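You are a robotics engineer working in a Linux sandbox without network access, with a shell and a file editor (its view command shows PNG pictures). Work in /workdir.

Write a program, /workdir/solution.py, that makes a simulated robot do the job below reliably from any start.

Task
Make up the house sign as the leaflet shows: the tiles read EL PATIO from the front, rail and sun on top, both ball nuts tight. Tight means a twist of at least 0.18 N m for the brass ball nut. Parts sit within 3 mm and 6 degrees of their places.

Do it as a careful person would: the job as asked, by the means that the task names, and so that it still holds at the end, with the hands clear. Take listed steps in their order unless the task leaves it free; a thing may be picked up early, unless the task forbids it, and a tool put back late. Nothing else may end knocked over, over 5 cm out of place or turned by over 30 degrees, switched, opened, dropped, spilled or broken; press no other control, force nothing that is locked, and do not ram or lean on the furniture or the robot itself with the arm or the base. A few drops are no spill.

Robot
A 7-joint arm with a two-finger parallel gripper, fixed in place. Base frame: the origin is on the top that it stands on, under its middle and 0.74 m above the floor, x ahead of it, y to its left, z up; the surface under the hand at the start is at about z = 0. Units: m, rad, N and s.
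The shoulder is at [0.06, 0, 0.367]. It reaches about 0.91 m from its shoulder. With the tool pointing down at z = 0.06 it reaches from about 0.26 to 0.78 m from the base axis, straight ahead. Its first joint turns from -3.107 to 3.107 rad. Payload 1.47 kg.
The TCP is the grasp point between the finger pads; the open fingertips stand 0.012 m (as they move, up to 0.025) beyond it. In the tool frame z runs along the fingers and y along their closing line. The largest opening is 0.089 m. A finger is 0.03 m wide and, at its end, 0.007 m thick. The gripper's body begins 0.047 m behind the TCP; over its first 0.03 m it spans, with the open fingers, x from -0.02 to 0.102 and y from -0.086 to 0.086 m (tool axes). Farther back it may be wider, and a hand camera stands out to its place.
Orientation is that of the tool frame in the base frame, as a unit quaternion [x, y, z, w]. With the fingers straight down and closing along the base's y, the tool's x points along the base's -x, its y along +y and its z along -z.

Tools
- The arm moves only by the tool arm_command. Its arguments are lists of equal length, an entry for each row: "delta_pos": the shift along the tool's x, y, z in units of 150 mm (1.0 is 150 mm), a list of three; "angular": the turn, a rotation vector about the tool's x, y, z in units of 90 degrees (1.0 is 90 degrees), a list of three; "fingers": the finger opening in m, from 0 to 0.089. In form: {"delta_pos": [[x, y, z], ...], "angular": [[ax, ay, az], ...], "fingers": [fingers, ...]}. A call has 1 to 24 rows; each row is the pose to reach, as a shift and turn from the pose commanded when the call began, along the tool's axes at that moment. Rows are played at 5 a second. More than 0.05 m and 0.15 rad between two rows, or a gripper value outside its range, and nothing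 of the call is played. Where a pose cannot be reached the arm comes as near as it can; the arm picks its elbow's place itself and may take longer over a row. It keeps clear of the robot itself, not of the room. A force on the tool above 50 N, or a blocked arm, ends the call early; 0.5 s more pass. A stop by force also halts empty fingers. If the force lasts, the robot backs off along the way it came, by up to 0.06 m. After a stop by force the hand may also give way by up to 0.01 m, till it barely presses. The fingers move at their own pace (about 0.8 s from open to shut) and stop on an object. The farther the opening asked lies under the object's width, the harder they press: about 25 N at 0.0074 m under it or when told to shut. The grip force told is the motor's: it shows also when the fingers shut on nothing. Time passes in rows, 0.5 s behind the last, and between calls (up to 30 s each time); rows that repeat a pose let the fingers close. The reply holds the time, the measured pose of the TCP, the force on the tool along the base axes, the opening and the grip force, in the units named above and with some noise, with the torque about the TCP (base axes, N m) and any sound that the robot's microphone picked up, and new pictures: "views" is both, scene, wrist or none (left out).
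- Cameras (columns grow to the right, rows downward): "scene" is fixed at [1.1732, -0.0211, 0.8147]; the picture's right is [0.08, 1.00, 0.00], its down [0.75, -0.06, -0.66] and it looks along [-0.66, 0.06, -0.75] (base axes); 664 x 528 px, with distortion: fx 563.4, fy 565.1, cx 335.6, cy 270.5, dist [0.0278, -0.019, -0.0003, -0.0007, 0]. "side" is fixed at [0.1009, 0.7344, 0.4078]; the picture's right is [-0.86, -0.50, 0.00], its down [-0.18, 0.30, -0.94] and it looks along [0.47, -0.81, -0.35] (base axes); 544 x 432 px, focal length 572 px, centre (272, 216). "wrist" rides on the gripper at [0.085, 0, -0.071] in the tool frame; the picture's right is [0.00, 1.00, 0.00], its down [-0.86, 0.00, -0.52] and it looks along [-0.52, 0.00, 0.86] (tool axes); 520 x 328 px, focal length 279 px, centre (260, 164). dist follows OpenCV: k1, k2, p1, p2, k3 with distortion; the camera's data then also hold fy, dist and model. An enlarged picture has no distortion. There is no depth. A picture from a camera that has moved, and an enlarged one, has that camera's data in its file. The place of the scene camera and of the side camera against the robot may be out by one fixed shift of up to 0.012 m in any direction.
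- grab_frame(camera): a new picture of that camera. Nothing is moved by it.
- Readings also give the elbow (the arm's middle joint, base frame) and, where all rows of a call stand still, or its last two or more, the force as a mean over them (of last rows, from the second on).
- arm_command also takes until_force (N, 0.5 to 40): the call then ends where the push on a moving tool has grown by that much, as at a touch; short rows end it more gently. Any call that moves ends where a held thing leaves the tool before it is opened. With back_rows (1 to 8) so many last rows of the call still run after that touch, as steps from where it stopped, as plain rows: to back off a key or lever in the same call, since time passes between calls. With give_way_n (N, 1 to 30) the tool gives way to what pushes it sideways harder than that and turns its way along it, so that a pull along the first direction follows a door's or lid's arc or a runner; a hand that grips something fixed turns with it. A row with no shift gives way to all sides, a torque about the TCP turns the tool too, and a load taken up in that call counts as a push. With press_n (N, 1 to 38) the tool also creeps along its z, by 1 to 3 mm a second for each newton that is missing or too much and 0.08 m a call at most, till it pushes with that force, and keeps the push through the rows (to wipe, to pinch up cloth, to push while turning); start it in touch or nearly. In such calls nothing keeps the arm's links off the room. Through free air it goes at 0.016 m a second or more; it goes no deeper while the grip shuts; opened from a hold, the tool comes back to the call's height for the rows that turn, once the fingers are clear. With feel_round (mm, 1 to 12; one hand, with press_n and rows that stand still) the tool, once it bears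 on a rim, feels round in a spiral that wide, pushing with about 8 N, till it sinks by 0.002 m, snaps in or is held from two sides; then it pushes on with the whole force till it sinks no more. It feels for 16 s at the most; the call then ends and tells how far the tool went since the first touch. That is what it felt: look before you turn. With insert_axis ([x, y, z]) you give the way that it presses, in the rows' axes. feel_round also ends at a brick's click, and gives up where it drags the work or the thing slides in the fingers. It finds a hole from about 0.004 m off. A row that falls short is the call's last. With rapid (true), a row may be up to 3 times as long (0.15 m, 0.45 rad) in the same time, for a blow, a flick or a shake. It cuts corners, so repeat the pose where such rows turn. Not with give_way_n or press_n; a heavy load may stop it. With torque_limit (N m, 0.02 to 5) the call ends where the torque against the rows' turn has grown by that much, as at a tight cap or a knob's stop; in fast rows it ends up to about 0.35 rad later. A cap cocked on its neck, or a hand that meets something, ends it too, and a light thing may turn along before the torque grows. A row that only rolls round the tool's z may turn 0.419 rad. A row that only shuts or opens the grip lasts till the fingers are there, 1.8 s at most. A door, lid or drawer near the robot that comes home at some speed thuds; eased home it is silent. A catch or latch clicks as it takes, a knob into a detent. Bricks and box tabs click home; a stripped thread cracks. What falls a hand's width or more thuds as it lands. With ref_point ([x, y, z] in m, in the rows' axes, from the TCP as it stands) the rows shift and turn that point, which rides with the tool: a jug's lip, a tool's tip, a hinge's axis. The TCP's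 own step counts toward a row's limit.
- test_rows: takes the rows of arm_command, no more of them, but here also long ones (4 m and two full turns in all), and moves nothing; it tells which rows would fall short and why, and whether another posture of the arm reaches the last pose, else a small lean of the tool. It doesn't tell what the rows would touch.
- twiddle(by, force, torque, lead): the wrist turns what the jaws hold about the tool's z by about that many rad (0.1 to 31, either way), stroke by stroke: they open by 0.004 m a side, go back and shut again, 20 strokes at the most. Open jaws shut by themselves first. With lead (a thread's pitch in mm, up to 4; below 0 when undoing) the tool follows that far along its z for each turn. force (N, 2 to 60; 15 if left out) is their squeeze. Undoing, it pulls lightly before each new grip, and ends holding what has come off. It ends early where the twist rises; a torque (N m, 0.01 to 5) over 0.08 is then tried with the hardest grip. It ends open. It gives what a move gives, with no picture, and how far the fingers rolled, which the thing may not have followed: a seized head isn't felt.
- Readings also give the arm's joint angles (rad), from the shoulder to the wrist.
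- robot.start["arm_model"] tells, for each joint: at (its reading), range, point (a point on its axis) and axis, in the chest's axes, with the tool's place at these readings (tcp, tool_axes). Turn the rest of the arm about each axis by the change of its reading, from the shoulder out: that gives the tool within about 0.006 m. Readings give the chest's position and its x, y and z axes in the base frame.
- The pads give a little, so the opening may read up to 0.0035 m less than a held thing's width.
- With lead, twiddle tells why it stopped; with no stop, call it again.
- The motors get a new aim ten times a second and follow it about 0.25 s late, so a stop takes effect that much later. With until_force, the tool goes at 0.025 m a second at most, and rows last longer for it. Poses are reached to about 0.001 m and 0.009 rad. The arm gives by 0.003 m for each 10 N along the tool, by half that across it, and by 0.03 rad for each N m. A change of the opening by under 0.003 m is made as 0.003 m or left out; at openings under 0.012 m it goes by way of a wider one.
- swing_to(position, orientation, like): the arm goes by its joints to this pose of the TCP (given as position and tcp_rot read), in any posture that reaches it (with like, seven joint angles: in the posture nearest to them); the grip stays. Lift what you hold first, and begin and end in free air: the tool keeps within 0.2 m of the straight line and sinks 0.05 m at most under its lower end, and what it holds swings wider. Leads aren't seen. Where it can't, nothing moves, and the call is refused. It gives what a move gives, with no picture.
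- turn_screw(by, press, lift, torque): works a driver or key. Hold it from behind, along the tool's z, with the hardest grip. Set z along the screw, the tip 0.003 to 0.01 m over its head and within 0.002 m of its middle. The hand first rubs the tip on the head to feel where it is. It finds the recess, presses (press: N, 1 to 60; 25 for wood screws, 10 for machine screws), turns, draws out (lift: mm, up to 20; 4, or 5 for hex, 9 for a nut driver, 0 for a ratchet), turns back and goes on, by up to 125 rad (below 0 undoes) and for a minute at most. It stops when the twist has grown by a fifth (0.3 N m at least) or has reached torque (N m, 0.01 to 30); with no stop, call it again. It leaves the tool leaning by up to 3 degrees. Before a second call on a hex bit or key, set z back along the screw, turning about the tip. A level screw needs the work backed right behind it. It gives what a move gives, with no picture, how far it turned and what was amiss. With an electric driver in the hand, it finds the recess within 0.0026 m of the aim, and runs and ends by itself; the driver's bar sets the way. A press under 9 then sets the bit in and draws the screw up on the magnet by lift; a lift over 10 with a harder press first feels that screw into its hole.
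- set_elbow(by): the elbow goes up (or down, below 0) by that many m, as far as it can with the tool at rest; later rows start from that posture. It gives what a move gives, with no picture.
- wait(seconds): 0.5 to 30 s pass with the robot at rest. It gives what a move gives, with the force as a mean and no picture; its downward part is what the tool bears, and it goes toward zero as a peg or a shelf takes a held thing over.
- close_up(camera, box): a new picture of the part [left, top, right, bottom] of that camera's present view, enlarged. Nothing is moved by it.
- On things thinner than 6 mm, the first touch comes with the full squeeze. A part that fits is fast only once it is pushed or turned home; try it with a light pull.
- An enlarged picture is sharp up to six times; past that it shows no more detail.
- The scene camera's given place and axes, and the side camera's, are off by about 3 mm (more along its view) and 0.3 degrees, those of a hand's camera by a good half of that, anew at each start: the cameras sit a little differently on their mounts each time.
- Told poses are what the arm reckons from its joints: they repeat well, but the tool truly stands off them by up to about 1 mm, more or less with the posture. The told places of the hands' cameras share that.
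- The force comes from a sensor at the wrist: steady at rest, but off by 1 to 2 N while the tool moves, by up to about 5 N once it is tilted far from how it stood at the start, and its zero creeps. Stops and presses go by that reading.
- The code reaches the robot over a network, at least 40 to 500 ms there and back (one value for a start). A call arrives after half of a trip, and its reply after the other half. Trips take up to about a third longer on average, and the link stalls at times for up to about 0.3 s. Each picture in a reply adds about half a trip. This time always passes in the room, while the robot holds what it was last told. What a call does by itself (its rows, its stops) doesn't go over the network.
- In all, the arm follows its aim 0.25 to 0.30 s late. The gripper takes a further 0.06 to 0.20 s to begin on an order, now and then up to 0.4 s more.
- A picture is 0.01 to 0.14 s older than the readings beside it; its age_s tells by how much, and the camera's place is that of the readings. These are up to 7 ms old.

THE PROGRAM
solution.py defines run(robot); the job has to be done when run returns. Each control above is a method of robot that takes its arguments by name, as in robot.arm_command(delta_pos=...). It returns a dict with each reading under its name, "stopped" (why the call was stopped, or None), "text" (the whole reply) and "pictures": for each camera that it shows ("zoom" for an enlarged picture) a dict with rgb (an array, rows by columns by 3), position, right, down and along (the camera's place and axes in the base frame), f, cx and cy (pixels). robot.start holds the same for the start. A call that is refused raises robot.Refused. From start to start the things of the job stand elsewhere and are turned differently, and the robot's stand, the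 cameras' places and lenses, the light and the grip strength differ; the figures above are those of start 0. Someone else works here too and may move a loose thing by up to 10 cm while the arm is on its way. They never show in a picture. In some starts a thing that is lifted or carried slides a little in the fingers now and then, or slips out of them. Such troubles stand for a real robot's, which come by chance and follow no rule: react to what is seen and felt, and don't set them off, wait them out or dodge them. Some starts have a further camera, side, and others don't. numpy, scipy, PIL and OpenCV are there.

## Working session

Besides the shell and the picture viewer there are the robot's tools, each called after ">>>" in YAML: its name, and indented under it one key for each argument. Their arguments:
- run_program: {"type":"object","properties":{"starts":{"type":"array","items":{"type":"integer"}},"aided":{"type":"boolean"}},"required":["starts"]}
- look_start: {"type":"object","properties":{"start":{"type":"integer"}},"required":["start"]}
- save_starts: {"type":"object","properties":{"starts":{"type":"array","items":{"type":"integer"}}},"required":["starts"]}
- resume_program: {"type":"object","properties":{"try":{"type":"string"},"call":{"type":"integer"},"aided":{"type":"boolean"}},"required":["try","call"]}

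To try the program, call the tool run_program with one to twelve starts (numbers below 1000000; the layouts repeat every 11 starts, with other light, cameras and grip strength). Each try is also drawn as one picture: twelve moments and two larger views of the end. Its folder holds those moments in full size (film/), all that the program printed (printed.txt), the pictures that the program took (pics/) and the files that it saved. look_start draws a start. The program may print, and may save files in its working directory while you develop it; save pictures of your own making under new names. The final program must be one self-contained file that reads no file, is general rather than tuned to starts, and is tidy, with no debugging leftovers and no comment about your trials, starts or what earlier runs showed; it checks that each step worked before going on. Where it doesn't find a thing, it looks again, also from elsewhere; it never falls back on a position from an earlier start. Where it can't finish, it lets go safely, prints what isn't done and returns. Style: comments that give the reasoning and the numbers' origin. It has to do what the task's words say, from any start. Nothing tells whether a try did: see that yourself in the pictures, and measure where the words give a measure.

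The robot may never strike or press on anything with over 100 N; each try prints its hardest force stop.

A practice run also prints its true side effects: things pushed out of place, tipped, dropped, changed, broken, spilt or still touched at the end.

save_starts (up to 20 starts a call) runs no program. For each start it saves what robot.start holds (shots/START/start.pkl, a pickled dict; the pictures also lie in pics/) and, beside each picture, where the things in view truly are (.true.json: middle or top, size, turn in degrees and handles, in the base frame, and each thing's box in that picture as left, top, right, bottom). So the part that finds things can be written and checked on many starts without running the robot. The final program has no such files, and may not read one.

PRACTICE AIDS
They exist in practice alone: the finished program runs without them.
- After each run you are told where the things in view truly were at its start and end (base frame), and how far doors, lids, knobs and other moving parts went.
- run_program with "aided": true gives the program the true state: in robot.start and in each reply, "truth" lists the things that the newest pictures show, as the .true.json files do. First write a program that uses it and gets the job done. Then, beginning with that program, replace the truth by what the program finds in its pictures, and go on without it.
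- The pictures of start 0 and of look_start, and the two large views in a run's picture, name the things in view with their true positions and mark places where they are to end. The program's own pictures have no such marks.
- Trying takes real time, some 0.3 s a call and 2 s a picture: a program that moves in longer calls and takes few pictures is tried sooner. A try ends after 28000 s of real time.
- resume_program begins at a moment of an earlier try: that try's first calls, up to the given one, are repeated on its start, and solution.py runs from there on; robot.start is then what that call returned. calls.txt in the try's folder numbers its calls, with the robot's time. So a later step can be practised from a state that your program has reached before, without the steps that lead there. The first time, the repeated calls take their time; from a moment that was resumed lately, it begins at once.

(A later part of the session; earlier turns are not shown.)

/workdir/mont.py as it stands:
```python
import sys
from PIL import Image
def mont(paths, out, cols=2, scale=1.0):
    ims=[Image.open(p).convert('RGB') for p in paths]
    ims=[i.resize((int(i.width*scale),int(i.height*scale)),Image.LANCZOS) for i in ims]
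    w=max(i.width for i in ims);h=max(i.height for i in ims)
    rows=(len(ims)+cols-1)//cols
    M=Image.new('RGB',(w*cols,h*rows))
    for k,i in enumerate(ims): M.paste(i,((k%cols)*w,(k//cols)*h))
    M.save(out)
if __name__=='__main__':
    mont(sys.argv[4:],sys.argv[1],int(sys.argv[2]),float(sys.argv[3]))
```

View /workdir/pics/m1.png

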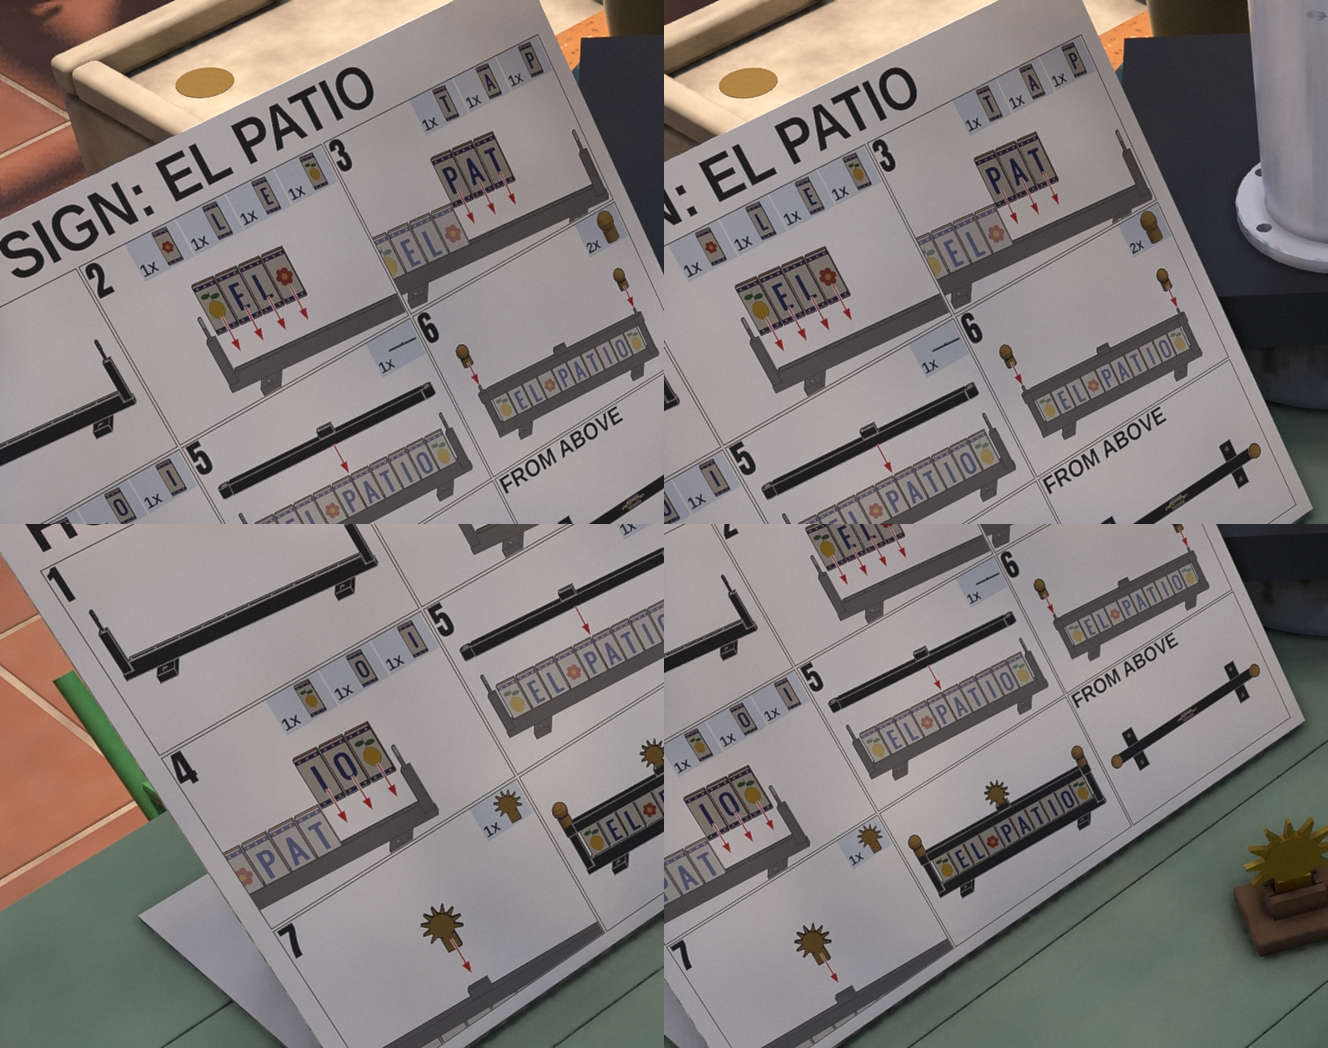

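View /workdir/pics/m2.png

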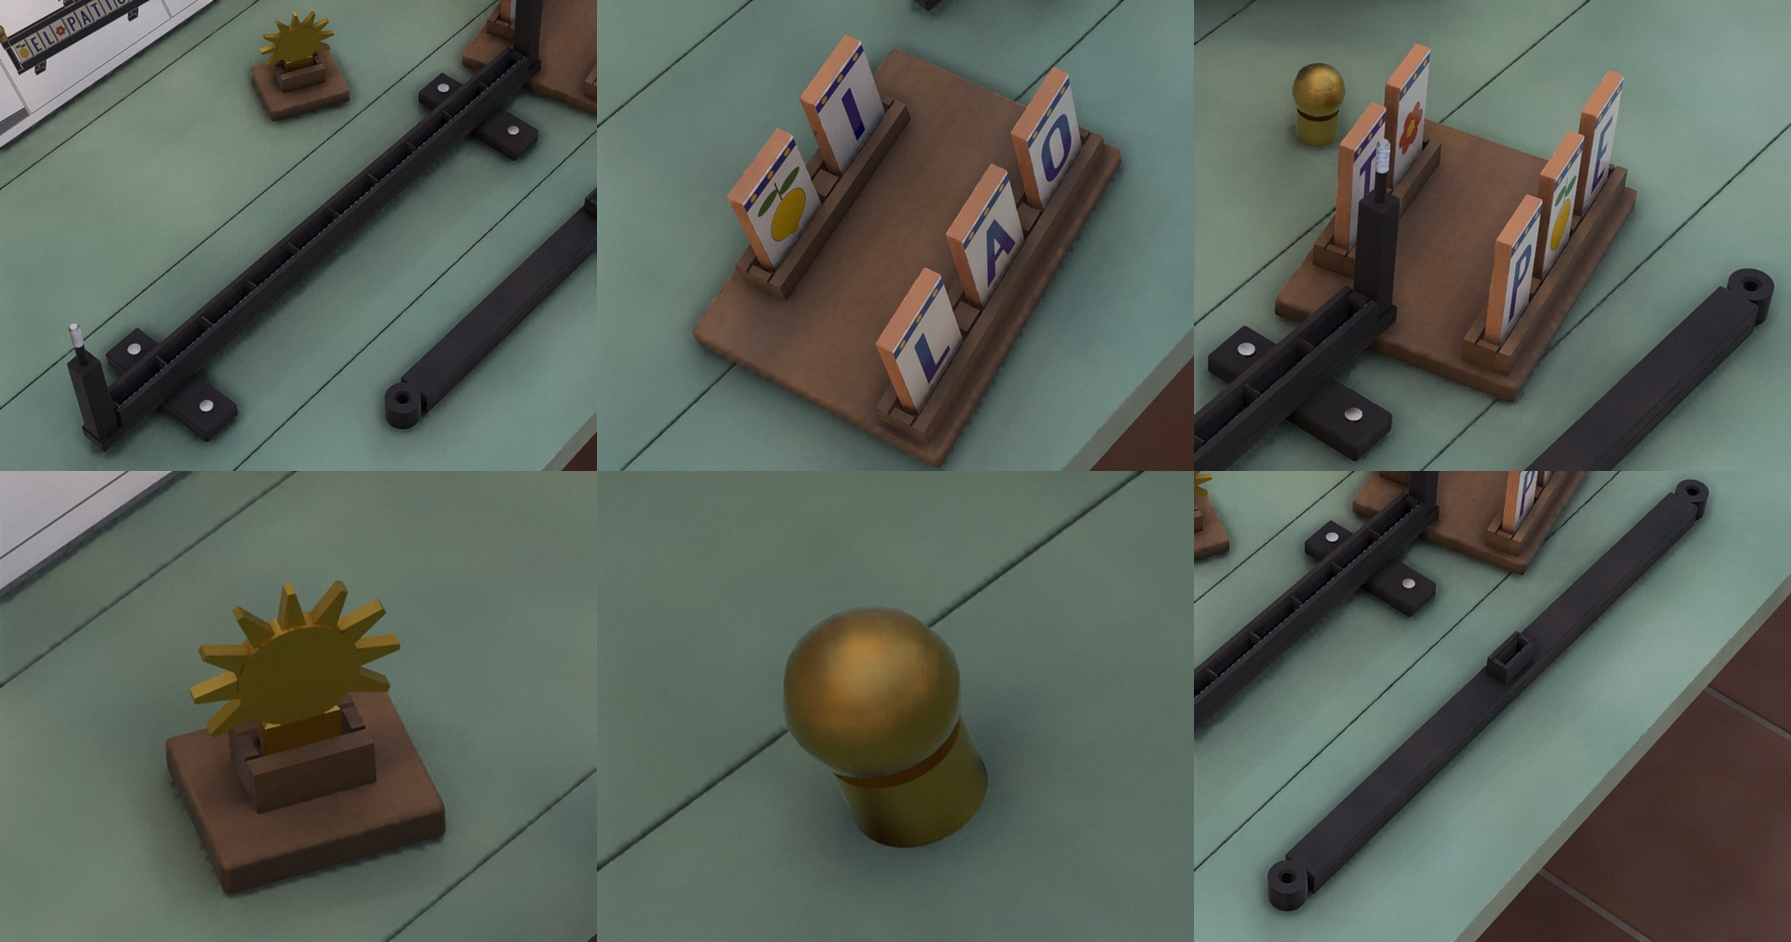

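```bash
cd /workdir; python3 mont.py pics/m1.png 3 1 shots/{0,1,2,3,4,5}/pics/000_scene.png;  python3 mont.py pics/m2.png 3 1 shots/{6,7,8,9,10}/pics/000_scene.png; python3 - <<'EOF'
import pickle, json
for s in range(11):
    d=pickle.load(open(f'shots/{s}/start.pkl','rb'))
    print('START',s,d['position'],d['tcp_rot'],d['joint angles'],d['chest position'],[(k,v['rgb'].shape,v['position'],v['f']) for k,v in d['pictures'].items()])
    seen={}
    for c in ('scene','wrist','side'):
        for t in json.load(open(f'shots/{s}/pics/000_{c}.true.json'))['things']:
            seen[(t['name'],tuple(t['centre']))]=t
    for k,t in sorted(seen.items()): print('   ',t['name'],t['centre'],t['size'],t['yaw'])
EOF
```

```text
START 0 [0.3883, 0.2516, 0.3648] [0.0, 1.0, -0.001, 0.0] [0.691, -0.209, -0.033, 2.154, -0.009, 1.197, -2.48] [-0.0001, -0.0, 0.3671] [('scene', (528, 664, 3), array([ 1.1732, -0.0211,  0.8147]), 563.4), ('wrist', (328, 520, 3), array([0.3036, 0.2517, 0.435 ]), 279.2), ('side', (432, 544, 3), array([0.1009, 0.7344, 0.4078]), 571.9)]
    brass ball nut [0.221, 0.114, 0.022] [0.028, 0.028, 0.043] 166.0
    brass ball nut [0.575, -0.337, 0.022] [0.028, 0.028, 0.043] 173.0
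    flower tile [0.276, 0.149, 0.05] [0.035, 0.008, 0.075] 147.0
    lemon tile [0.345, 0.211, 0.05] [0.035, 0.008, 0.075] 147.0
    lemon tile [0.787, -0.217, 0.05] [0.035, 0.008, 0.075] 150.0
    letter a tile [0.811, -0.126, 0.05] [0.035, 0.008, 0.075] 150.0
    letter e tile [0.303, 0.238, 0.05] [0.035, 0.008, 0.075] 147.0
    letter i tile [0.744, -0.192, 0.05] [0.035, 0.008, 0.075] 150.0
    letter l tile [0.854, -0.151, 0.05] [0.035, 0.008, 0.075] 150.0
    letter o tile [0.767, -0.101, 0.05] [0.035, 0.008, 0.075] 150.0
    letter p tile [0.388, 0.184, 0.05] [0.035, 0.008, 0.075] 147.0
    letter t tile [0.318, 0.122, 0.05] [0.035, 0.008, 0.075] 147.0
    sun crest [0.368, -0.041, 0.044] [0.054, 0.006, 0.063] 107.0
    tile stand [0.321, 0.173, 0.013] [0.156, 0.126, 0.026] 147.0
    top rail [0.509, 0.16, 0.016] [0.43, 0.022, 0.032] 134.0
START 1 [0.3677, -0.2811, 0.3774] [0.0, 1.0, -0.001, 0.0] [-0.653, -0.204, -0.08, 2.114, -0.017, 1.232, 2.416] [-0.0001, 0.0, 0.3669] [('scene', (528, 664, 3), array([ 1.1051, -0.1391,  0.8025]), 547.8), ('wrist', (328, 520, 3), array([ 0.282 , -0.2817,  0.4477]), 279.2), ('side', (432, 544, 3), array([0.5472, 1.2707, 0.4222]), 593.5)]
    brass ball nut [0.184, 0.087, 0.022] [0.028, 0.028, 0.043] 130.0
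    brass ball nut [0.595, -0.258, 0.022] [0.028, 0.028, 0.043] 147.0
    crest stand [0.372, -0.031, 0.013] [0.06, 0.05, 0.026] 121.0
    flower tile [0.219, 0.268, 0.05] [0.035, 0.008, 0.075] 167.0
    house sign leaflet [0.352, -0.287, 0.133] [0.42, 0.193, 0.265] 126.0
    lemon tile [0.264, 0.35, 0.05] [0.035, 0.008, 0.075] 167.0
    lemon tile [0.675, -0.263, 0.05] [0.035, 0.008, 0.075] 132.0
    letter a tile [0.725, -0.184, 0.05] [0.035, 0.008, 0.075] 132.0
    letter e tile [0.215, 0.362, 0.05] [0.035, 0.008, 0.075] 167.0
    letter i tile [0.641, -0.226, 0.05] [0.035, 0.008, 0.075] 132.0
    letter l tile [0.759, -0.221, 0.05] [0.035, 0.008, 0.075] 132.0
    letter o tile [0.691, -0.147, 0.05] [0.035, 0.008, 0.075] 132.0
    letter p tile [0.312, 0.339, 0.05] [0.035, 0.008, 0.075] 167.0
    letter t tile [0.267, 0.257, 0.05] [0.035, 0.008, 0.075] 167.0
    sun crest [0.372, -0.031, 0.044] [0.054, 0.006, 0.063] 121.0
    top rail [0.611, 0.118, 0.016] [0.43, 0.022, 0.032] 139.0
START 2 [0.2479, -0.2573, 0.3658] [-0.001, 1.0, 0.0, 0.0] [-1.051, -0.548, 0.093, 2.431, 0.051, 1.258, 2.152] [-0.0, 0.0001, 0.3672] [('scene', (528, 664, 3), array([0.394 , 0.5751, 0.8745]), 523.6), ('wrist', (328, 520, 3), array([ 0.1634, -0.2575,  0.4363]), 279.2), ('side', (432, 544, 3), array([ 1.3462, -0.0762,  0.5272]), 475.5)]
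    brass ball nut [0.381, 0.081, 0.022] [0.028, 0.028, 0.043] 138.0
    brass ball nut [0.564, -0.379, 0.022] [0.028, 0.028, 0.043] 172.0
    flower tile [0.243, 0.211, 0.05] [0.035, 0.008, 0.075] 126.0
    house sign leaflet [0.285, -0.247, 0.133] [0.42, 0.193, 0.265] 137.0
    lemon tile [0.331, 0.244, 0.05] [0.035, 0.008, 0.075] 126.0
    lemon tile [0.749, -0.301, 0.05] [0.035, 0.008, 0.075] 152.0
    letter a tile [0.77, -0.21, 0.05] [0.035, 0.008, 0.075] 152.0
    letter e tile [0.301, 0.284, 0.05] [0.035, 0.008, 0.075] 126.0
    letter i tile [0.705, -0.277, 0.05] [0.035, 0.008, 0.075] 152.0
    letter l tile [0.814, -0.234, 0.05] [0.035, 0.008, 0.075] 152.0
    letter o tile [0.726, -0.186, 0.05] [0.035, 0.008, 0.075] 152.0
    letter p tile [0.36, 0.204, 0.05] [0.035, 0.008, 0.075] 126.0
    letter t tile [0.273, 0.171, 0.05] [0.035, 0.008, 0.075] 126.0
    sun crest [0.416, -0.038, 0.044] [0.054, 0.006, 0.063] 152.0
    top rail [0.63, 0.066, 0.016] [0.43, 0.022, 0.032] 140.0
START 3 [0.4485, 0.1146, 0.3222] [0.0, 1.0, 0.0, 0.0] [1.632, -0.616, -1.152, 2.241, -0.592, 1.243, -2.368] [0.0001, -0.0001, 0.3668] [('scene', (528, 664, 3), array([0.5383, 1.0591, 0.842 ]), 713.6), ('wrist', (328, 520, 3), array([0.3639, 0.1145, 0.3925]), 279.2), ('side', (432, 544, 3), array([ 1.593 , -0.2227,  0.6329]), 593.5)]
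    brass ball nut [0.195, 0.009, 0.022] [0.028, 0.028, 0.043] 109.0
    brass ball nut [0.618, -0.279, 0.022] [0.028, 0.028, 0.043] 40.0
    crest stand [0.374, -0.002, 0.013] [0.06, 0.05, 0.026] 108.0
    flower tile [0.209, 0.209, 0.05] [0.035, 0.008, 0.075] 142.0
    lemon tile [0.284, 0.265, 0.05] [0.035, 0.008, 0.075] 142.0
    lemon tile [0.7, -0.258, 0.05] [0.035, 0.008, 0.075] 143.0
    letter a tile [0.734, -0.171, 0.05] [0.035, 0.008, 0.075] 143.0
    letter e tile [0.244, 0.295, 0.05] [0.035, 0.008, 0.075] 142.0
    letter i tile [0.66, -0.228, 0.05] [0.035, 0.008, 0.075] 143.0
    letter l tile [0.774, -0.201, 0.05] [0.035, 0.008, 0.075] 143.0
    letter o tile [0.694, -0.141, 0.05] [0.035, 0.008, 0.075] 143.0
    letter p tile [0.323, 0.234, 0.05] [0.035, 0.008, 0.075] 142.0
    letter t tile [0.248, 0.178, 0.05] [0.035, 0.008, 0.075] 142.0
    sun crest [0.374, -0.002, 0.044] [0.054, 0.006, 0.063] 108.0
    tile stand [0.256, 0.229, 0.013] [0.156, 0.126, 0.026] 142.0
    top rail [0.562, 0.136, 0.016] [0.43, 0.022, 0.032] 130.0
START 4 [0.4435, 0.1324, 0.316] [0.0, 1.0, 0.0, 0.0] [1.649, -0.571, -1.15, 2.255, -0.557, 1.201, -2.353] [0.0, 0.0001, 0.367] [('scene', (528, 664, 3), array([ 1.1415, -0.4583,  0.6905]), 534.4), ('wrist', (328, 520, 3), array([0.359 , 0.133 , 0.3863]), 279.2), ('side', (432, 544, 3), array([0.3321, 1.0649, 0.6942]), 593.5)]
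    brass ball nut [0.148, 0.058, 0.022] [0.028, 0.028, 0.043] 141.0
    brass ball nut [0.549, -0.314, 0.022] [0.028, 0.028, 0.043] 47.0
    crest stand [0.37, -0.063, 0.013] [0.06, 0.05, 0.026] 128.0
    flower tile [0.211, 0.162, 0.05] [0.035, 0.008, 0.075] 126.0
    lemon tile [0.298, 0.195, 0.05] [0.035, 0.008, 0.075] 126.0
    lemon tile [0.695, -0.327, 0.05] [0.035, 0.008, 0.075] 100.0
    letter a tile [0.779, -0.287, 0.05] [0.035, 0.008, 0.075] 100.0
    letter e tile [0.268, 0.235, 0.05] [0.035, 0.008, 0.075] 126.0
    letter i tile [0.687, -0.278, 0.05] [0.035, 0.008, 0.075] 100.0
    letter l tile [0.788, -0.337, 0.05] [0.035, 0.008, 0.075] 100.0
    letter o tile [0.771, -0.238, 0.05] [0.035, 0.008, 0.075] 100.0
    letter p tile [0.328, 0.155, 0.05] [0.035, 0.008, 0.075] 126.0
    letter t tile [0.24, 0.121, 0.05] [0.035, 0.008, 0.075] 126.0
    sun crest [0.37, -0.063, 0.044] [0.054, 0.006, 0.063] 128.0
    tile stand [0.262, 0.168, 0.013] [0.156, 0.126, 0.026] 126.0
    top rail [0.556, 0.047, 0.016] [0.43, 0.022, 0.032] 133.0
START 5 [0.3974, -0.2373, 0.3616] [0.0, 1.0, 0.0, 0.0] [-0.744, -0.213, 0.119, 2.166, 0.028, 1.189, 2.505] [0.0002, -0.0001, 0.3669] [('scene', (528, 664, 3), array([ 1.0685, -0.1567,  0.8532]), 540.0), ('wrist', (328, 520, 3), array([ 0.3121, -0.2372,  0.4323]), 279.2), ('side', (432, 544, 3), array([ 1.6775, -0.2389,  0.5202]), 593.5)]
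    brass ball nut [0.253, -0.082, 0.022] [0.028, 0.028, 0.043] 132.0
    brass ball nut [0.628, -0.358, 0.022] [0.028, 0.028, 0.043] 133.0
    crest stand [0.397, -0.088, 0.013] [0.06, 0.05, 0.026] 143.0
    flower tile [0.28, 0.082, 0.05] [0.035, 0.008, 0.075] 148.0
    house sign leaflet [0.395, -0.343, 0.133] [0.42, 0.193, 0.265] 129.0
    lemon tile [0.349, 0.146, 0.05] [0.035, 0.008, 0.075] 148.0
    lemon tile [0.719, -0.29, 0.05] [0.035, 0.008, 0.075] 102.0
    letter a tile [0.802, -0.246, 0.05] [0.035, 0.008, 0.075] 102.0
    letter e tile [0.306, 0.172, 0.05] [0.035, 0.008, 0.075] 148.0
    letter i tile [0.708, -0.241, 0.05] [0.035, 0.008, 0.075] 102.0
    letter l tile [0.812, -0.295, 0.05] [0.035, 0.008, 0.075] 102.0
    letter o tile [0.791, -0.198, 0.05] [0.035, 0.008, 0.075] 102.0
    letter p tile [0.391, 0.119, 0.05] [0.035, 0.008, 0.075] 148.0
    letter t tile [0.323, 0.056, 0.05] [0.035, 0.008, 0.075] 148.0
    sun crest [0.397, -0.088, 0.044] [0.054, 0.006, 0.063] 143.0
    top rail [0.555, 0.056, 0.016] [0.43, 0.022, 0.032] -49.0
START 6 [0.4512, -0.1019, 0.326] [-0.002, 1.0, 0.0, 0.0] [-1.803, -0.939, 1.182, 2.199, 0.848, 1.471, 2.187] [-0.0001, -0.0, 0.367] [('scene', (528, 664, 3), array([ 1.2406, -0.262 ,  0.6971]), 604.7), ('wrist', (328, 520, 3), array([ 0.3658, -0.1024,  0.3962]), 279.2), ('side', (432, 544, 3), array([0.2213, 0.7094, 0.56  ]), 518.1)]
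    brass ball nut [0.204, 0.082, 0.022] [0.028, 0.028, 0.043] 130.0
    brass ball nut [0.596, -0.422, 0.022] [0.028, 0.028, 0.043] 57.0
    crest stand [0.229, -0.069, 0.013] [0.06, 0.05, 0.026] 163.0
    flower tile [0.229, 0.19, 0.05] [0.035, 0.008, 0.075] 112.0
    house sign leaflet [0.368, -0.391, 0.133] [0.42, 0.193, 0.265] 135.0
    lemon tile [0.321, 0.2, 0.05] [0.035, 0.008, 0.075] 112.0
    lemon tile [0.72, -0.393, 0.05] [0.035, 0.008, 0.075] 162.0
    letter a tile [0.725, -0.3, 0.05] [0.035, 0.008, 0.075] 162.0
    letter e tile [0.303, 0.247, 0.05] [0.035, 0.008, 0.075] 112.0
    letter i tile [0.673, -0.377, 0.05] [0.035, 0.008, 0.075] 162.0
    letter l tile [0.773, -0.315, 0.05] [0.035, 0.008, 0.075] 162.0
    letter o tile [0.678, -0.284, 0.05] [0.035, 0.008, 0.075] 162.0
    letter p tile [0.34, 0.154, 0.05] [0.035, 0.008, 0.075] 112.0
    letter t tile [0.247, 0.144, 0.05] [0.035, 0.008, 0.075] 112.0
    sun crest [0.229, -0.069, 0.044] [0.054, 0.006, 0.063] 163.0
    top rail [0.564, -0.026, 0.016] [0.43, 0.022, 0.032] -32.0
START 7 [0.3648, -0.2653, 0.3323] [-0.001, 1.0, 0.0, 0.0] [-0.833, -0.222, 0.108, 2.258, 0.026, 1.103, 2.403] [-0.0001, -0.0001, 0.367] [('scene', (528, 664, 3), array([ 1.3178, -0.551 ,  0.9915]), 713.6), ('wrist', (328, 520, 3), array([ 0.2799, -0.2644,  0.4025]), 279.2), ('side', (432, 544, 3), array([0.3877, 0.8098, 0.4913]), 527.6)]
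    brass ball nut [0.229, 0.003, 0.022] [0.028, 0.028, 0.043] 155.0
    brass ball nut [0.557, -0.316, 0.022] [0.028, 0.028, 0.043] 111.0
    crest stand [0.295, -0.086, 0.013] [0.06, 0.05, 0.026] 116.0
    flower tile [0.213, 0.24, 0.05] [0.035, 0.008, 0.075] 113.0
    house sign leaflet [0.254, -0.306, 0.133] [0.42, 0.193, 0.265] 124.0
    lemon tile [0.306, 0.252, 0.05] [0.035, 0.008, 0.075] 113.0
    lemon tile [0.712, -0.342, 0.05] [0.035, 0.008, 0.075] 142.0
    letter a tile [0.747, -0.255, 0.05] [0.035, 0.008, 0.075] 142.0
    letter e tile [0.286, 0.298, 0.05] [0.035, 0.008, 0.075] 113.0
    letter i tile [0.673, -0.311, 0.05] [0.035, 0.008, 0.075] 142.0
    letter l tile [0.787, -0.286, 0.05] [0.035, 0.008, 0.075] 142.0
    letter o tile [0.708, -0.225, 0.05] [0.035, 0.008, 0.075] 142.0
    letter p tile [0.325, 0.205, 0.05] [0.035, 0.008, 0.075] 113.0
    letter t tile [0.232, 0.194, 0.05] [0.035, 0.008, 0.075] 113.0
    sun crest [0.295, -0.086, 0.044] [0.054, 0.006, 0.063] 116.0
    top rail [0.582, 0.031, 0.016] [0.43, 0.022, 0.032] -57.0
START 8 [0.4454, -0.1264, 0.3378] [-0.001, 1.0, 0.0, 0.0] [-1.824, -0.857, 1.166, 2.18, 0.777, 1.44, 2.18] [-0.0001, -0.0001, 0.3673] [('scene', (528, 664, 3), array([ 1.1513, -0.3426,  0.7844]), 602.4), ('wrist', (328, 520, 3), array([ 0.3605, -0.1271,  0.4078]), 279.2), ('side', (432, 544, 3), array([0.2948, 1.1064, 0.659 ]), 593.5)]
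    brass ball nut [0.191, 0.052, 0.022] [0.028, 0.028, 0.043] 155.0
    brass ball nut [0.485, -0.516, 0.022] [0.028, 0.028, 0.043] 136.0
    crest stand [0.231, -0.102, 0.013] [0.06, 0.05, 0.026] 153.0
    flower tile [0.215, 0.145, 0.05] [0.035, 0.008, 0.075] 128.0
    house sign leaflet [0.264, -0.377, 0.133] [0.42, 0.193, 0.265] 133.0
    lemon tile [0.301, 0.181, 0.05] [0.035, 0.008, 0.075] 128.0
    lemon tile [0.653, -0.391, 0.05] [0.035, 0.008, 0.075] 150.0
    letter a tile [0.677, -0.3, 0.05] [0.035, 0.008, 0.075] 150.0
    letter e tile [0.27, 0.22, 0.05] [0.035, 0.008, 0.075] 128.0
    letter i tile [0.61, -0.366, 0.05] [0.035, 0.008, 0.075] 150.0
    letter l tile [0.72, -0.325, 0.05] [0.035, 0.008, 0.075] 150.0
    letter o tile [0.633, -0.275, 0.05] [0.035, 0.008, 0.075] 150.0
    letter p tile [0.332, 0.141, 0.05] [0.035, 0.008, 0.075] 128.0
    letter t tile [0.246, 0.105, 0.05] [0.035, 0.008, 0.075] 128.0
    sun crest [0.231, -0.102, 0.044] [0.054, 0.006, 0.063] 153.0
    top rail [0.572, -0.082, 0.016] [0.43, 0.022, 0.032] 134.0
START 9 [0.4145, 0.337, 0.3833] [-0.001, 1.0, 0.001, 0.0] [0.632, 0.037, 0.129, 1.838, -0.003, 1.269, -2.381] [0.0001, 0.0, 0.3669] [('scene', (528, 664, 3), array([ 1.0842, -0.1095,  0.8866]), 526.1), ('wrist', (328, 520, 3), array([0.3299, 0.3365, 0.4538]), 279.2), ('side', (432, 544, 3), array([ 1.3737, -0.228 ,  0.359 ]), 519.3)]
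    brass ball nut [0.241, 0.069, 0.022] [0.028, 0.028, 0.043] 122.0
    brass ball nut [0.567, -0.285, 0.022] [0.028, 0.028, 0.043] 68.0
    flower tile [0.239, 0.162, 0.05] [0.035, 0.008, 0.075] 128.0
    lemon tile [0.325, 0.197, 0.05] [0.035, 0.008, 0.075] 128.0
    lemon tile [0.723, -0.334, 0.05] [0.035, 0.008, 0.075] 131.0
    letter a tile [0.774, -0.256, 0.05] [0.035, 0.008, 0.075] 131.0
    letter e tile [0.294, 0.237, 0.05] [0.035, 0.008, 0.075] 128.0
    letter i tile [0.69, -0.296, 0.05] [0.035, 0.008, 0.075] 131.0
    letter l tile [0.807, -0.293, 0.05] [0.035, 0.008, 0.075] 131.0
    letter o tile [0.741, -0.218, 0.05] [0.035, 0.008, 0.075] 131.0
    letter p tile [0.356, 0.158, 0.05] [0.035, 0.008, 0.075] 128.0
    letter t tile [0.27, 0.122, 0.05] [0.035, 0.008, 0.075] 128.0
    sun crest [0.343, -0.047, 0.044] [0.054, 0.006, 0.063] 129.0
    tile stand [0.29, 0.17, 0.013] [0.156, 0.126, 0.026] 128.0
    top rail [0.574, 0.062, 0.016] [0.43, 0.022, 0.032] 141.0
START 10 [0.4624, -0.0263, 0.3129] [-0.001, 1.0, 0.0, 0.0] [1.47, 1.073, -1.95, 2.215, 0.955, 1.543, 2.307] [0.0, -0.0, 0.3669] [('scene', (528, 664, 3), array([ 1.2532, -0.0133,  0.6822]), 544.0), ('wrist', (328, 520, 3), array([ 0.3772, -0.0257,  0.3832]), 279.2), ('side', (432, 544, 3), array([0.1808, 0.707 , 0.5445]), 519.2)]
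    brass ball nut [0.333, -0.024, 0.022] [0.028, 0.028, 0.043] 153.0
    brass ball nut [0.538, -0.341, 0.022] [0.028, 0.028, 0.043] 118.0
    crest stand [0.254, -0.085, 0.013] [0.06, 0.05, 0.026] 135.0
    flower tile [0.235, 0.143, 0.05] [0.035, 0.008, 0.075] 158.0
    lemon tile [0.292, 0.217, 0.05] [0.035, 0.008, 0.075] 158.0
    lemon tile [0.751, -0.325, 0.05] [0.035, 0.008, 0.075] 151.0
    letter a tile [0.773, -0.235, 0.05] [0.035, 0.008, 0.075] 151.0
    letter e tile [0.246, 0.235, 0.05] [0.035, 0.008, 0.075] 158.0
    letter i tile [0.707, -0.301, 0.05] [0.035, 0.008, 0.075] 151.0
    letter l tile [0.816, -0.259, 0.05] [0.035, 0.008, 0.075] 151.0
    letter o tile [0.729, -0.21, 0.05] [0.035, 0.008, 0.075] 151.0
    letter p tile [0.339, 0.198, 0.05] [0.035, 0.008, 0.075] 158.0
    letter t tile [0.282, 0.124, 0.05] [0.035, 0.008, 0.075] 158.0
    sun crest [0.254, -0.085, 0.044] [0.054, 0.006, 0.063] 135.0
    tile stand [0.275, 0.175, 0.013] [0.156, 0.126, 0.026] 158.0
    top rail [0.68, -0.043, 0.016] [0.43, 0.022, 0.032] -46.0
```

View /workdir/pics/m1.png

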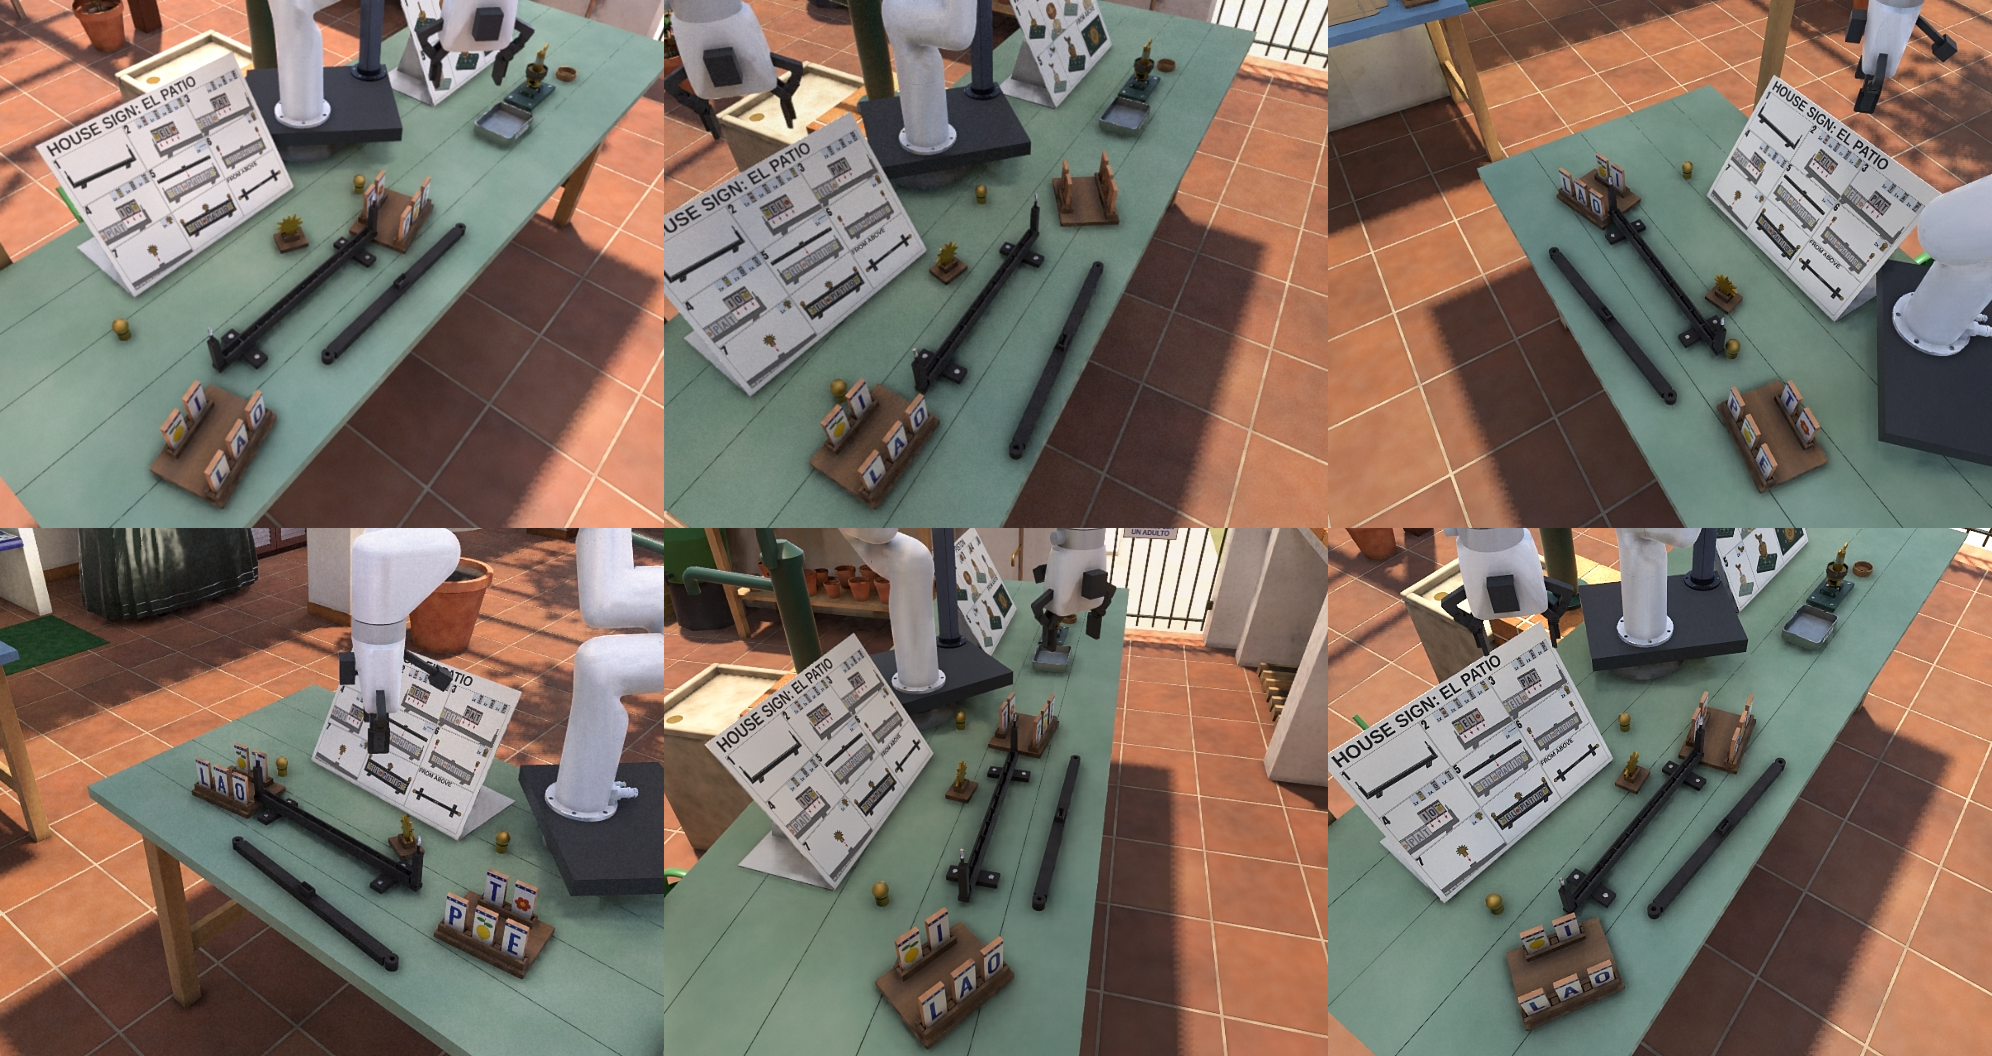

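View /workdir/pics/m2.png

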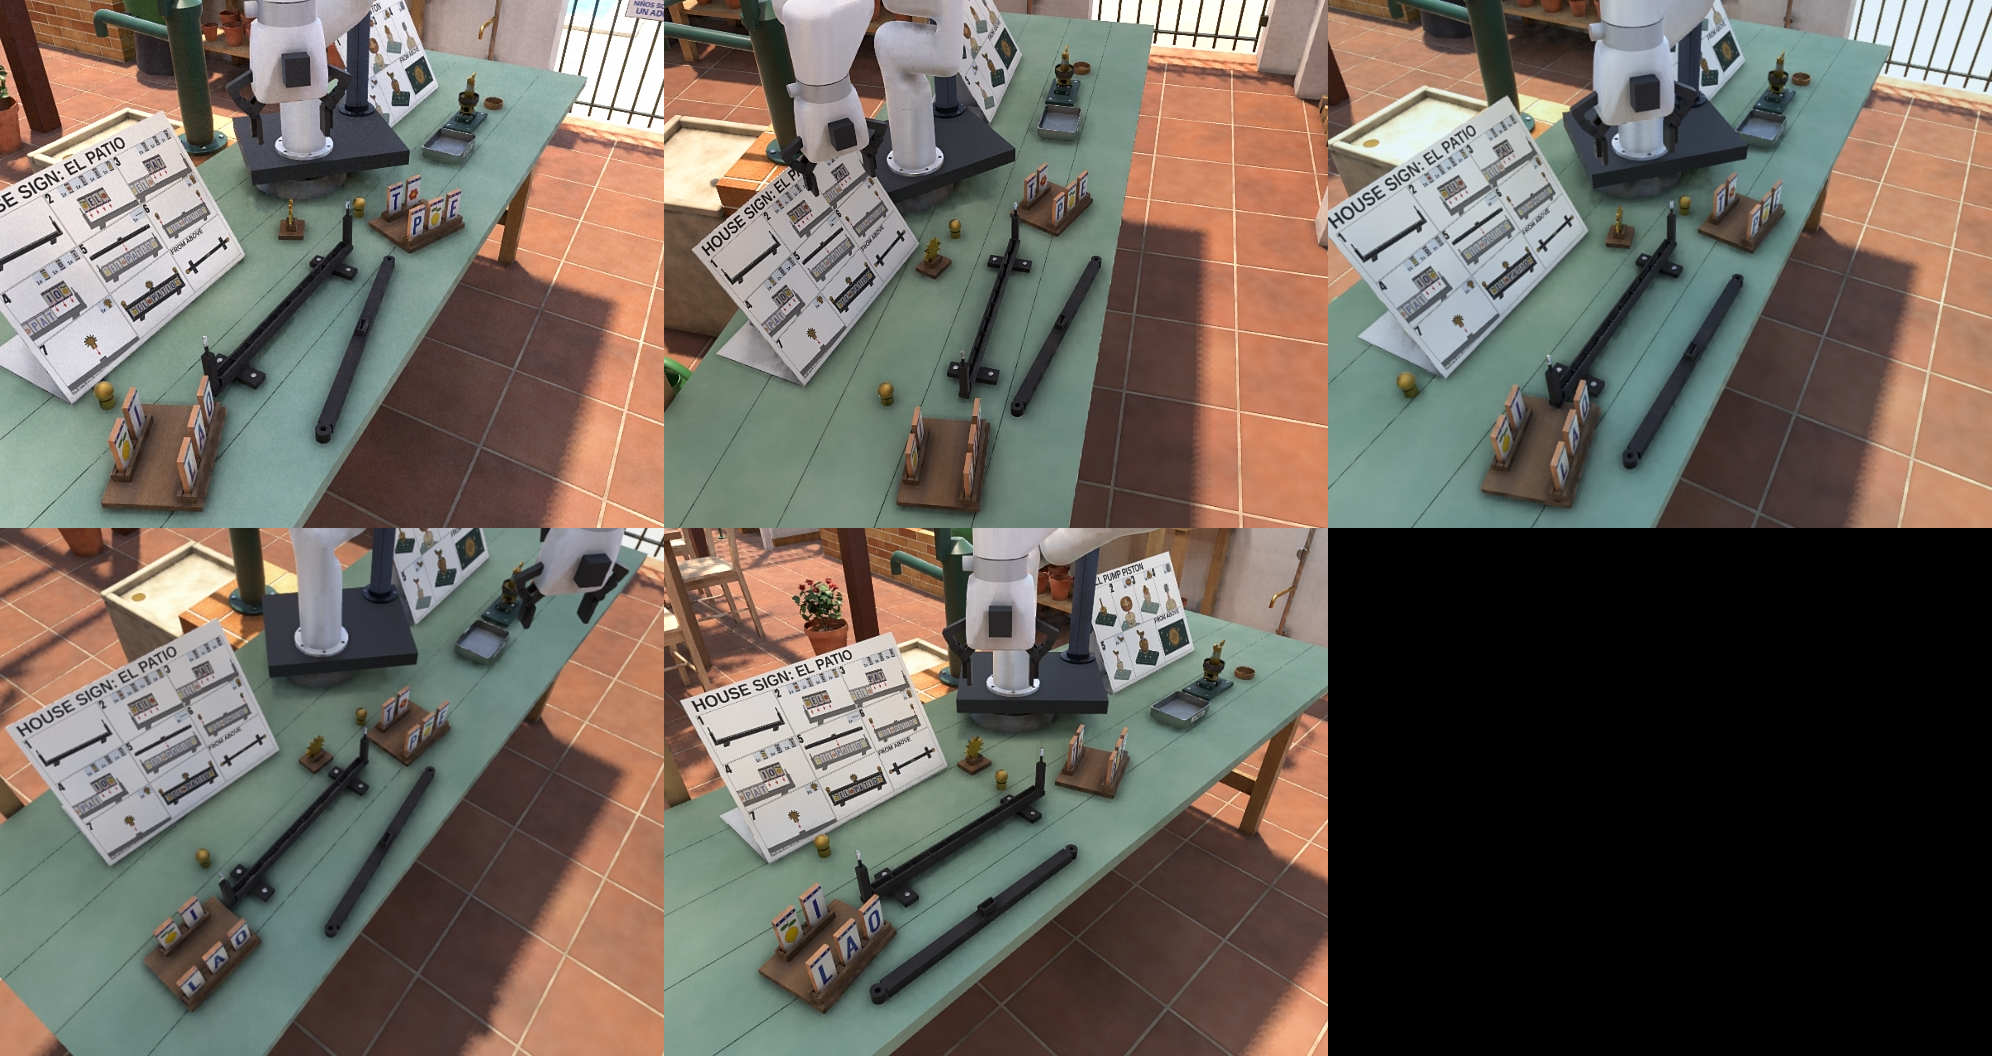

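>>> look_start:
  start: 3

```text
t: 0.0
position: [0.4485, 0.1146, 0.3222]
tcp_rot: [0.0, 1.0, 0.0, 0.0]
force: [0.0, 0.0, 0.0]
ft_torque: [0.0, 0.0, 0.0]
opening: 0.0888
grip_force: 0.0
joint angles: [1.632, -0.616, -1.152, 2.241, -0.592, 1.243, -2.368]
elbow: [0.1167, -0.149, 0.6189]
chest position: [0.0001, -0.0001, 0.3668]
chest axes: [[1.0, 0.0002, 0.0], [-0.0002, 1.0, 0.0], [0.0, 0.0, 1.0]]
pictures: runs/003_start3/pics/000_scene.png, runs/003_start3/pics/000_wrist.png, runs/003_start3/pics/000_side.png
```

View /workdir/runs/002_start0/film.png

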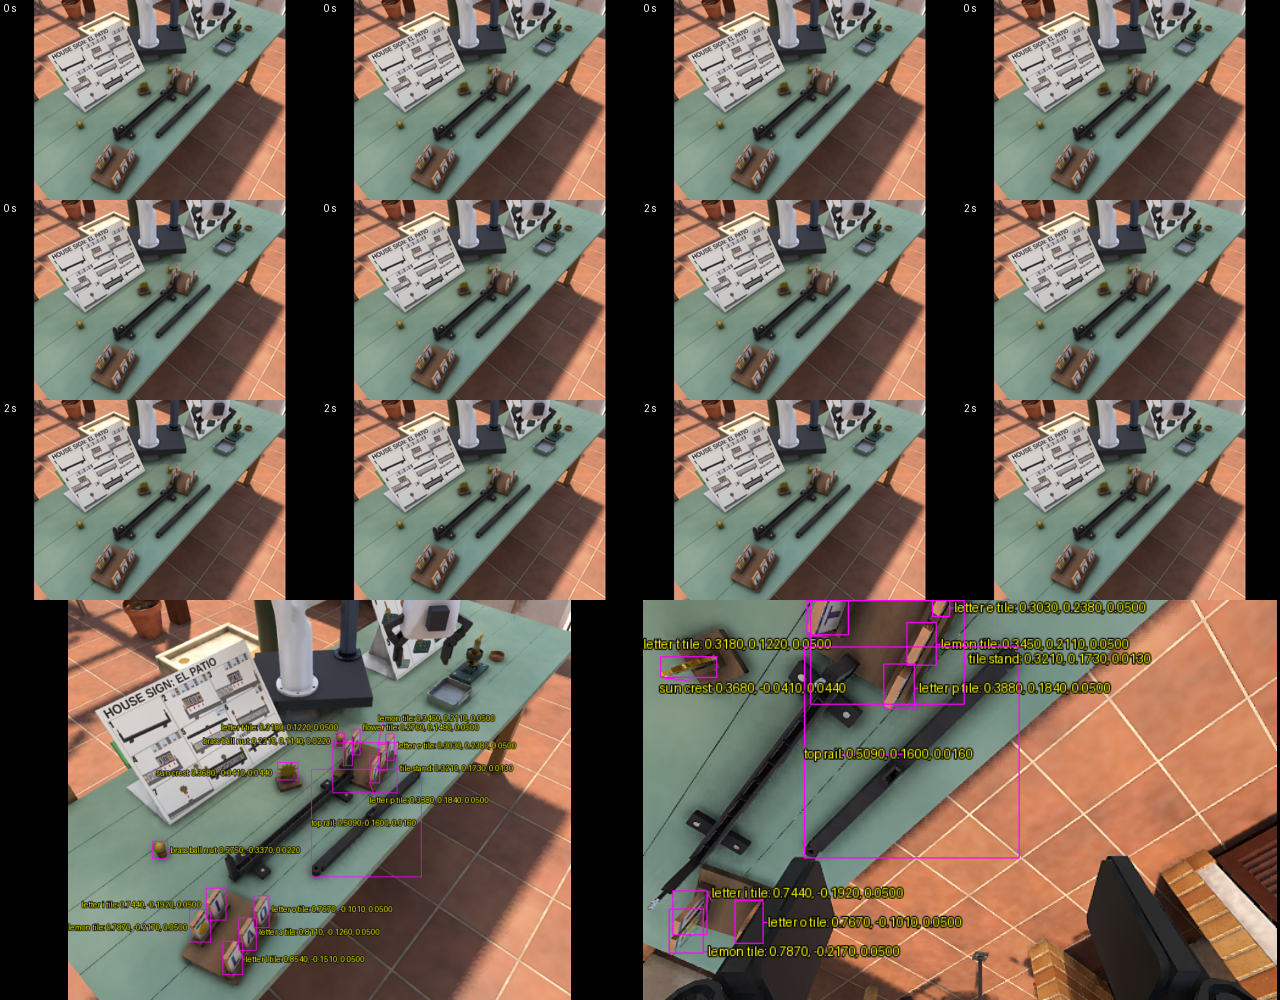

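```bash
cd /workdir; cat > dev.py <<'EOF'
import json, pickle, numpy as np, cv2
from PIL import Image
from scipy.spatial.transform import Rotation as Rot
np.set_printoptions(precision=4, suppress=True, linewidth=170)
def load(path):
    c=json.load(open(path.replace('.png','.json')))
    c={k:(np.array(v) if isinstance(v,list) else v) for k,v in c.items()}
    c['rgb']=np.array(Image.open(path).convert('RGB'))
    return c
def ray(c,u,v):
    x=(u-c['cx'])/c['f']; y=(v-c['cy'])/c.get('fy',c['f'])
    if 'dist' in c:
        x,y=cv2.undistortPoints(np.array([[[x,y]]],float),np.eye(3),np.array(c['dist'],float))[0,0]
    d=c['along']+x*c['right']+y*c['down']; return d/np.linalg.norm(d)
def onz(c,u,v,z):
    d=ray(c,u,v); return c['position']+d*(z-c['position'][2])/d[2]
def tri(obs):
    A=np.zeros((3,3));b=np.zeros(3)
    for c,u,v in obs:
        d=ray(c,u,v);M=np.eye(3)-np.outer(d,d);A+=M;b+=M@c['position']
    return np.linalg.solve(A,b)
EOF
python3 - <<'EOF'
from dev import *
c=load('runs/002_start0/pics/007_zoom.png')
for n,(u,v,z) in dict(s1=(134/.9,349/.9,.01),s2=(206/.9,406/.9,.01),s3=(443/.9,88/.9,.01),s4=(513/.9,131/.9,.01),tip=(75/.9,326/.9,.13)).items(): print(n,onz(c,u,v,z))
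for s,pts in {0:[(253,142),(402,128),(386,75)],4:[(890-664,700-528),(1013-664,672-528)],2:[(1878-1328,262),(1878-1328,412)],3:[(519,766-528),(568,880-528)]}.items():
    c=load(f'shots/{s}/pics/000_scene.png')
    print(s,[onz(c,u,v,0.1) for u,v in pts])
EOF
```

```text
s1 [ 0.6005 -0.1548  0.01  ]
s2 [ 0.646  -0.1098  0.01  ]
s3 [0.3911 0.057  0.01  ]
s4 [0.437  0.1019 0.01  ]
tip [ 0.6683 -0.1668  0.13  ]
0 [array([ 0.1714, -0.1123,  0.1   ]), array([0.1475, 0.2091, 0.1   ]), array([-0.0722,  0.2055,  0.1   ])]
4 [array([ 0.1114, -0.088 ,  0.1   ]), array([0.145, 0.221, 0.1  ])]
2 [array([ 0.1428, -0.124 ,  0.1   ]), array([0.1471, 0.1812, 0.1   ])]
3 [array([ 0.1392, -0.1356,  0.1   ]), array([0.145 , 0.2071, 0.1   ])]
```

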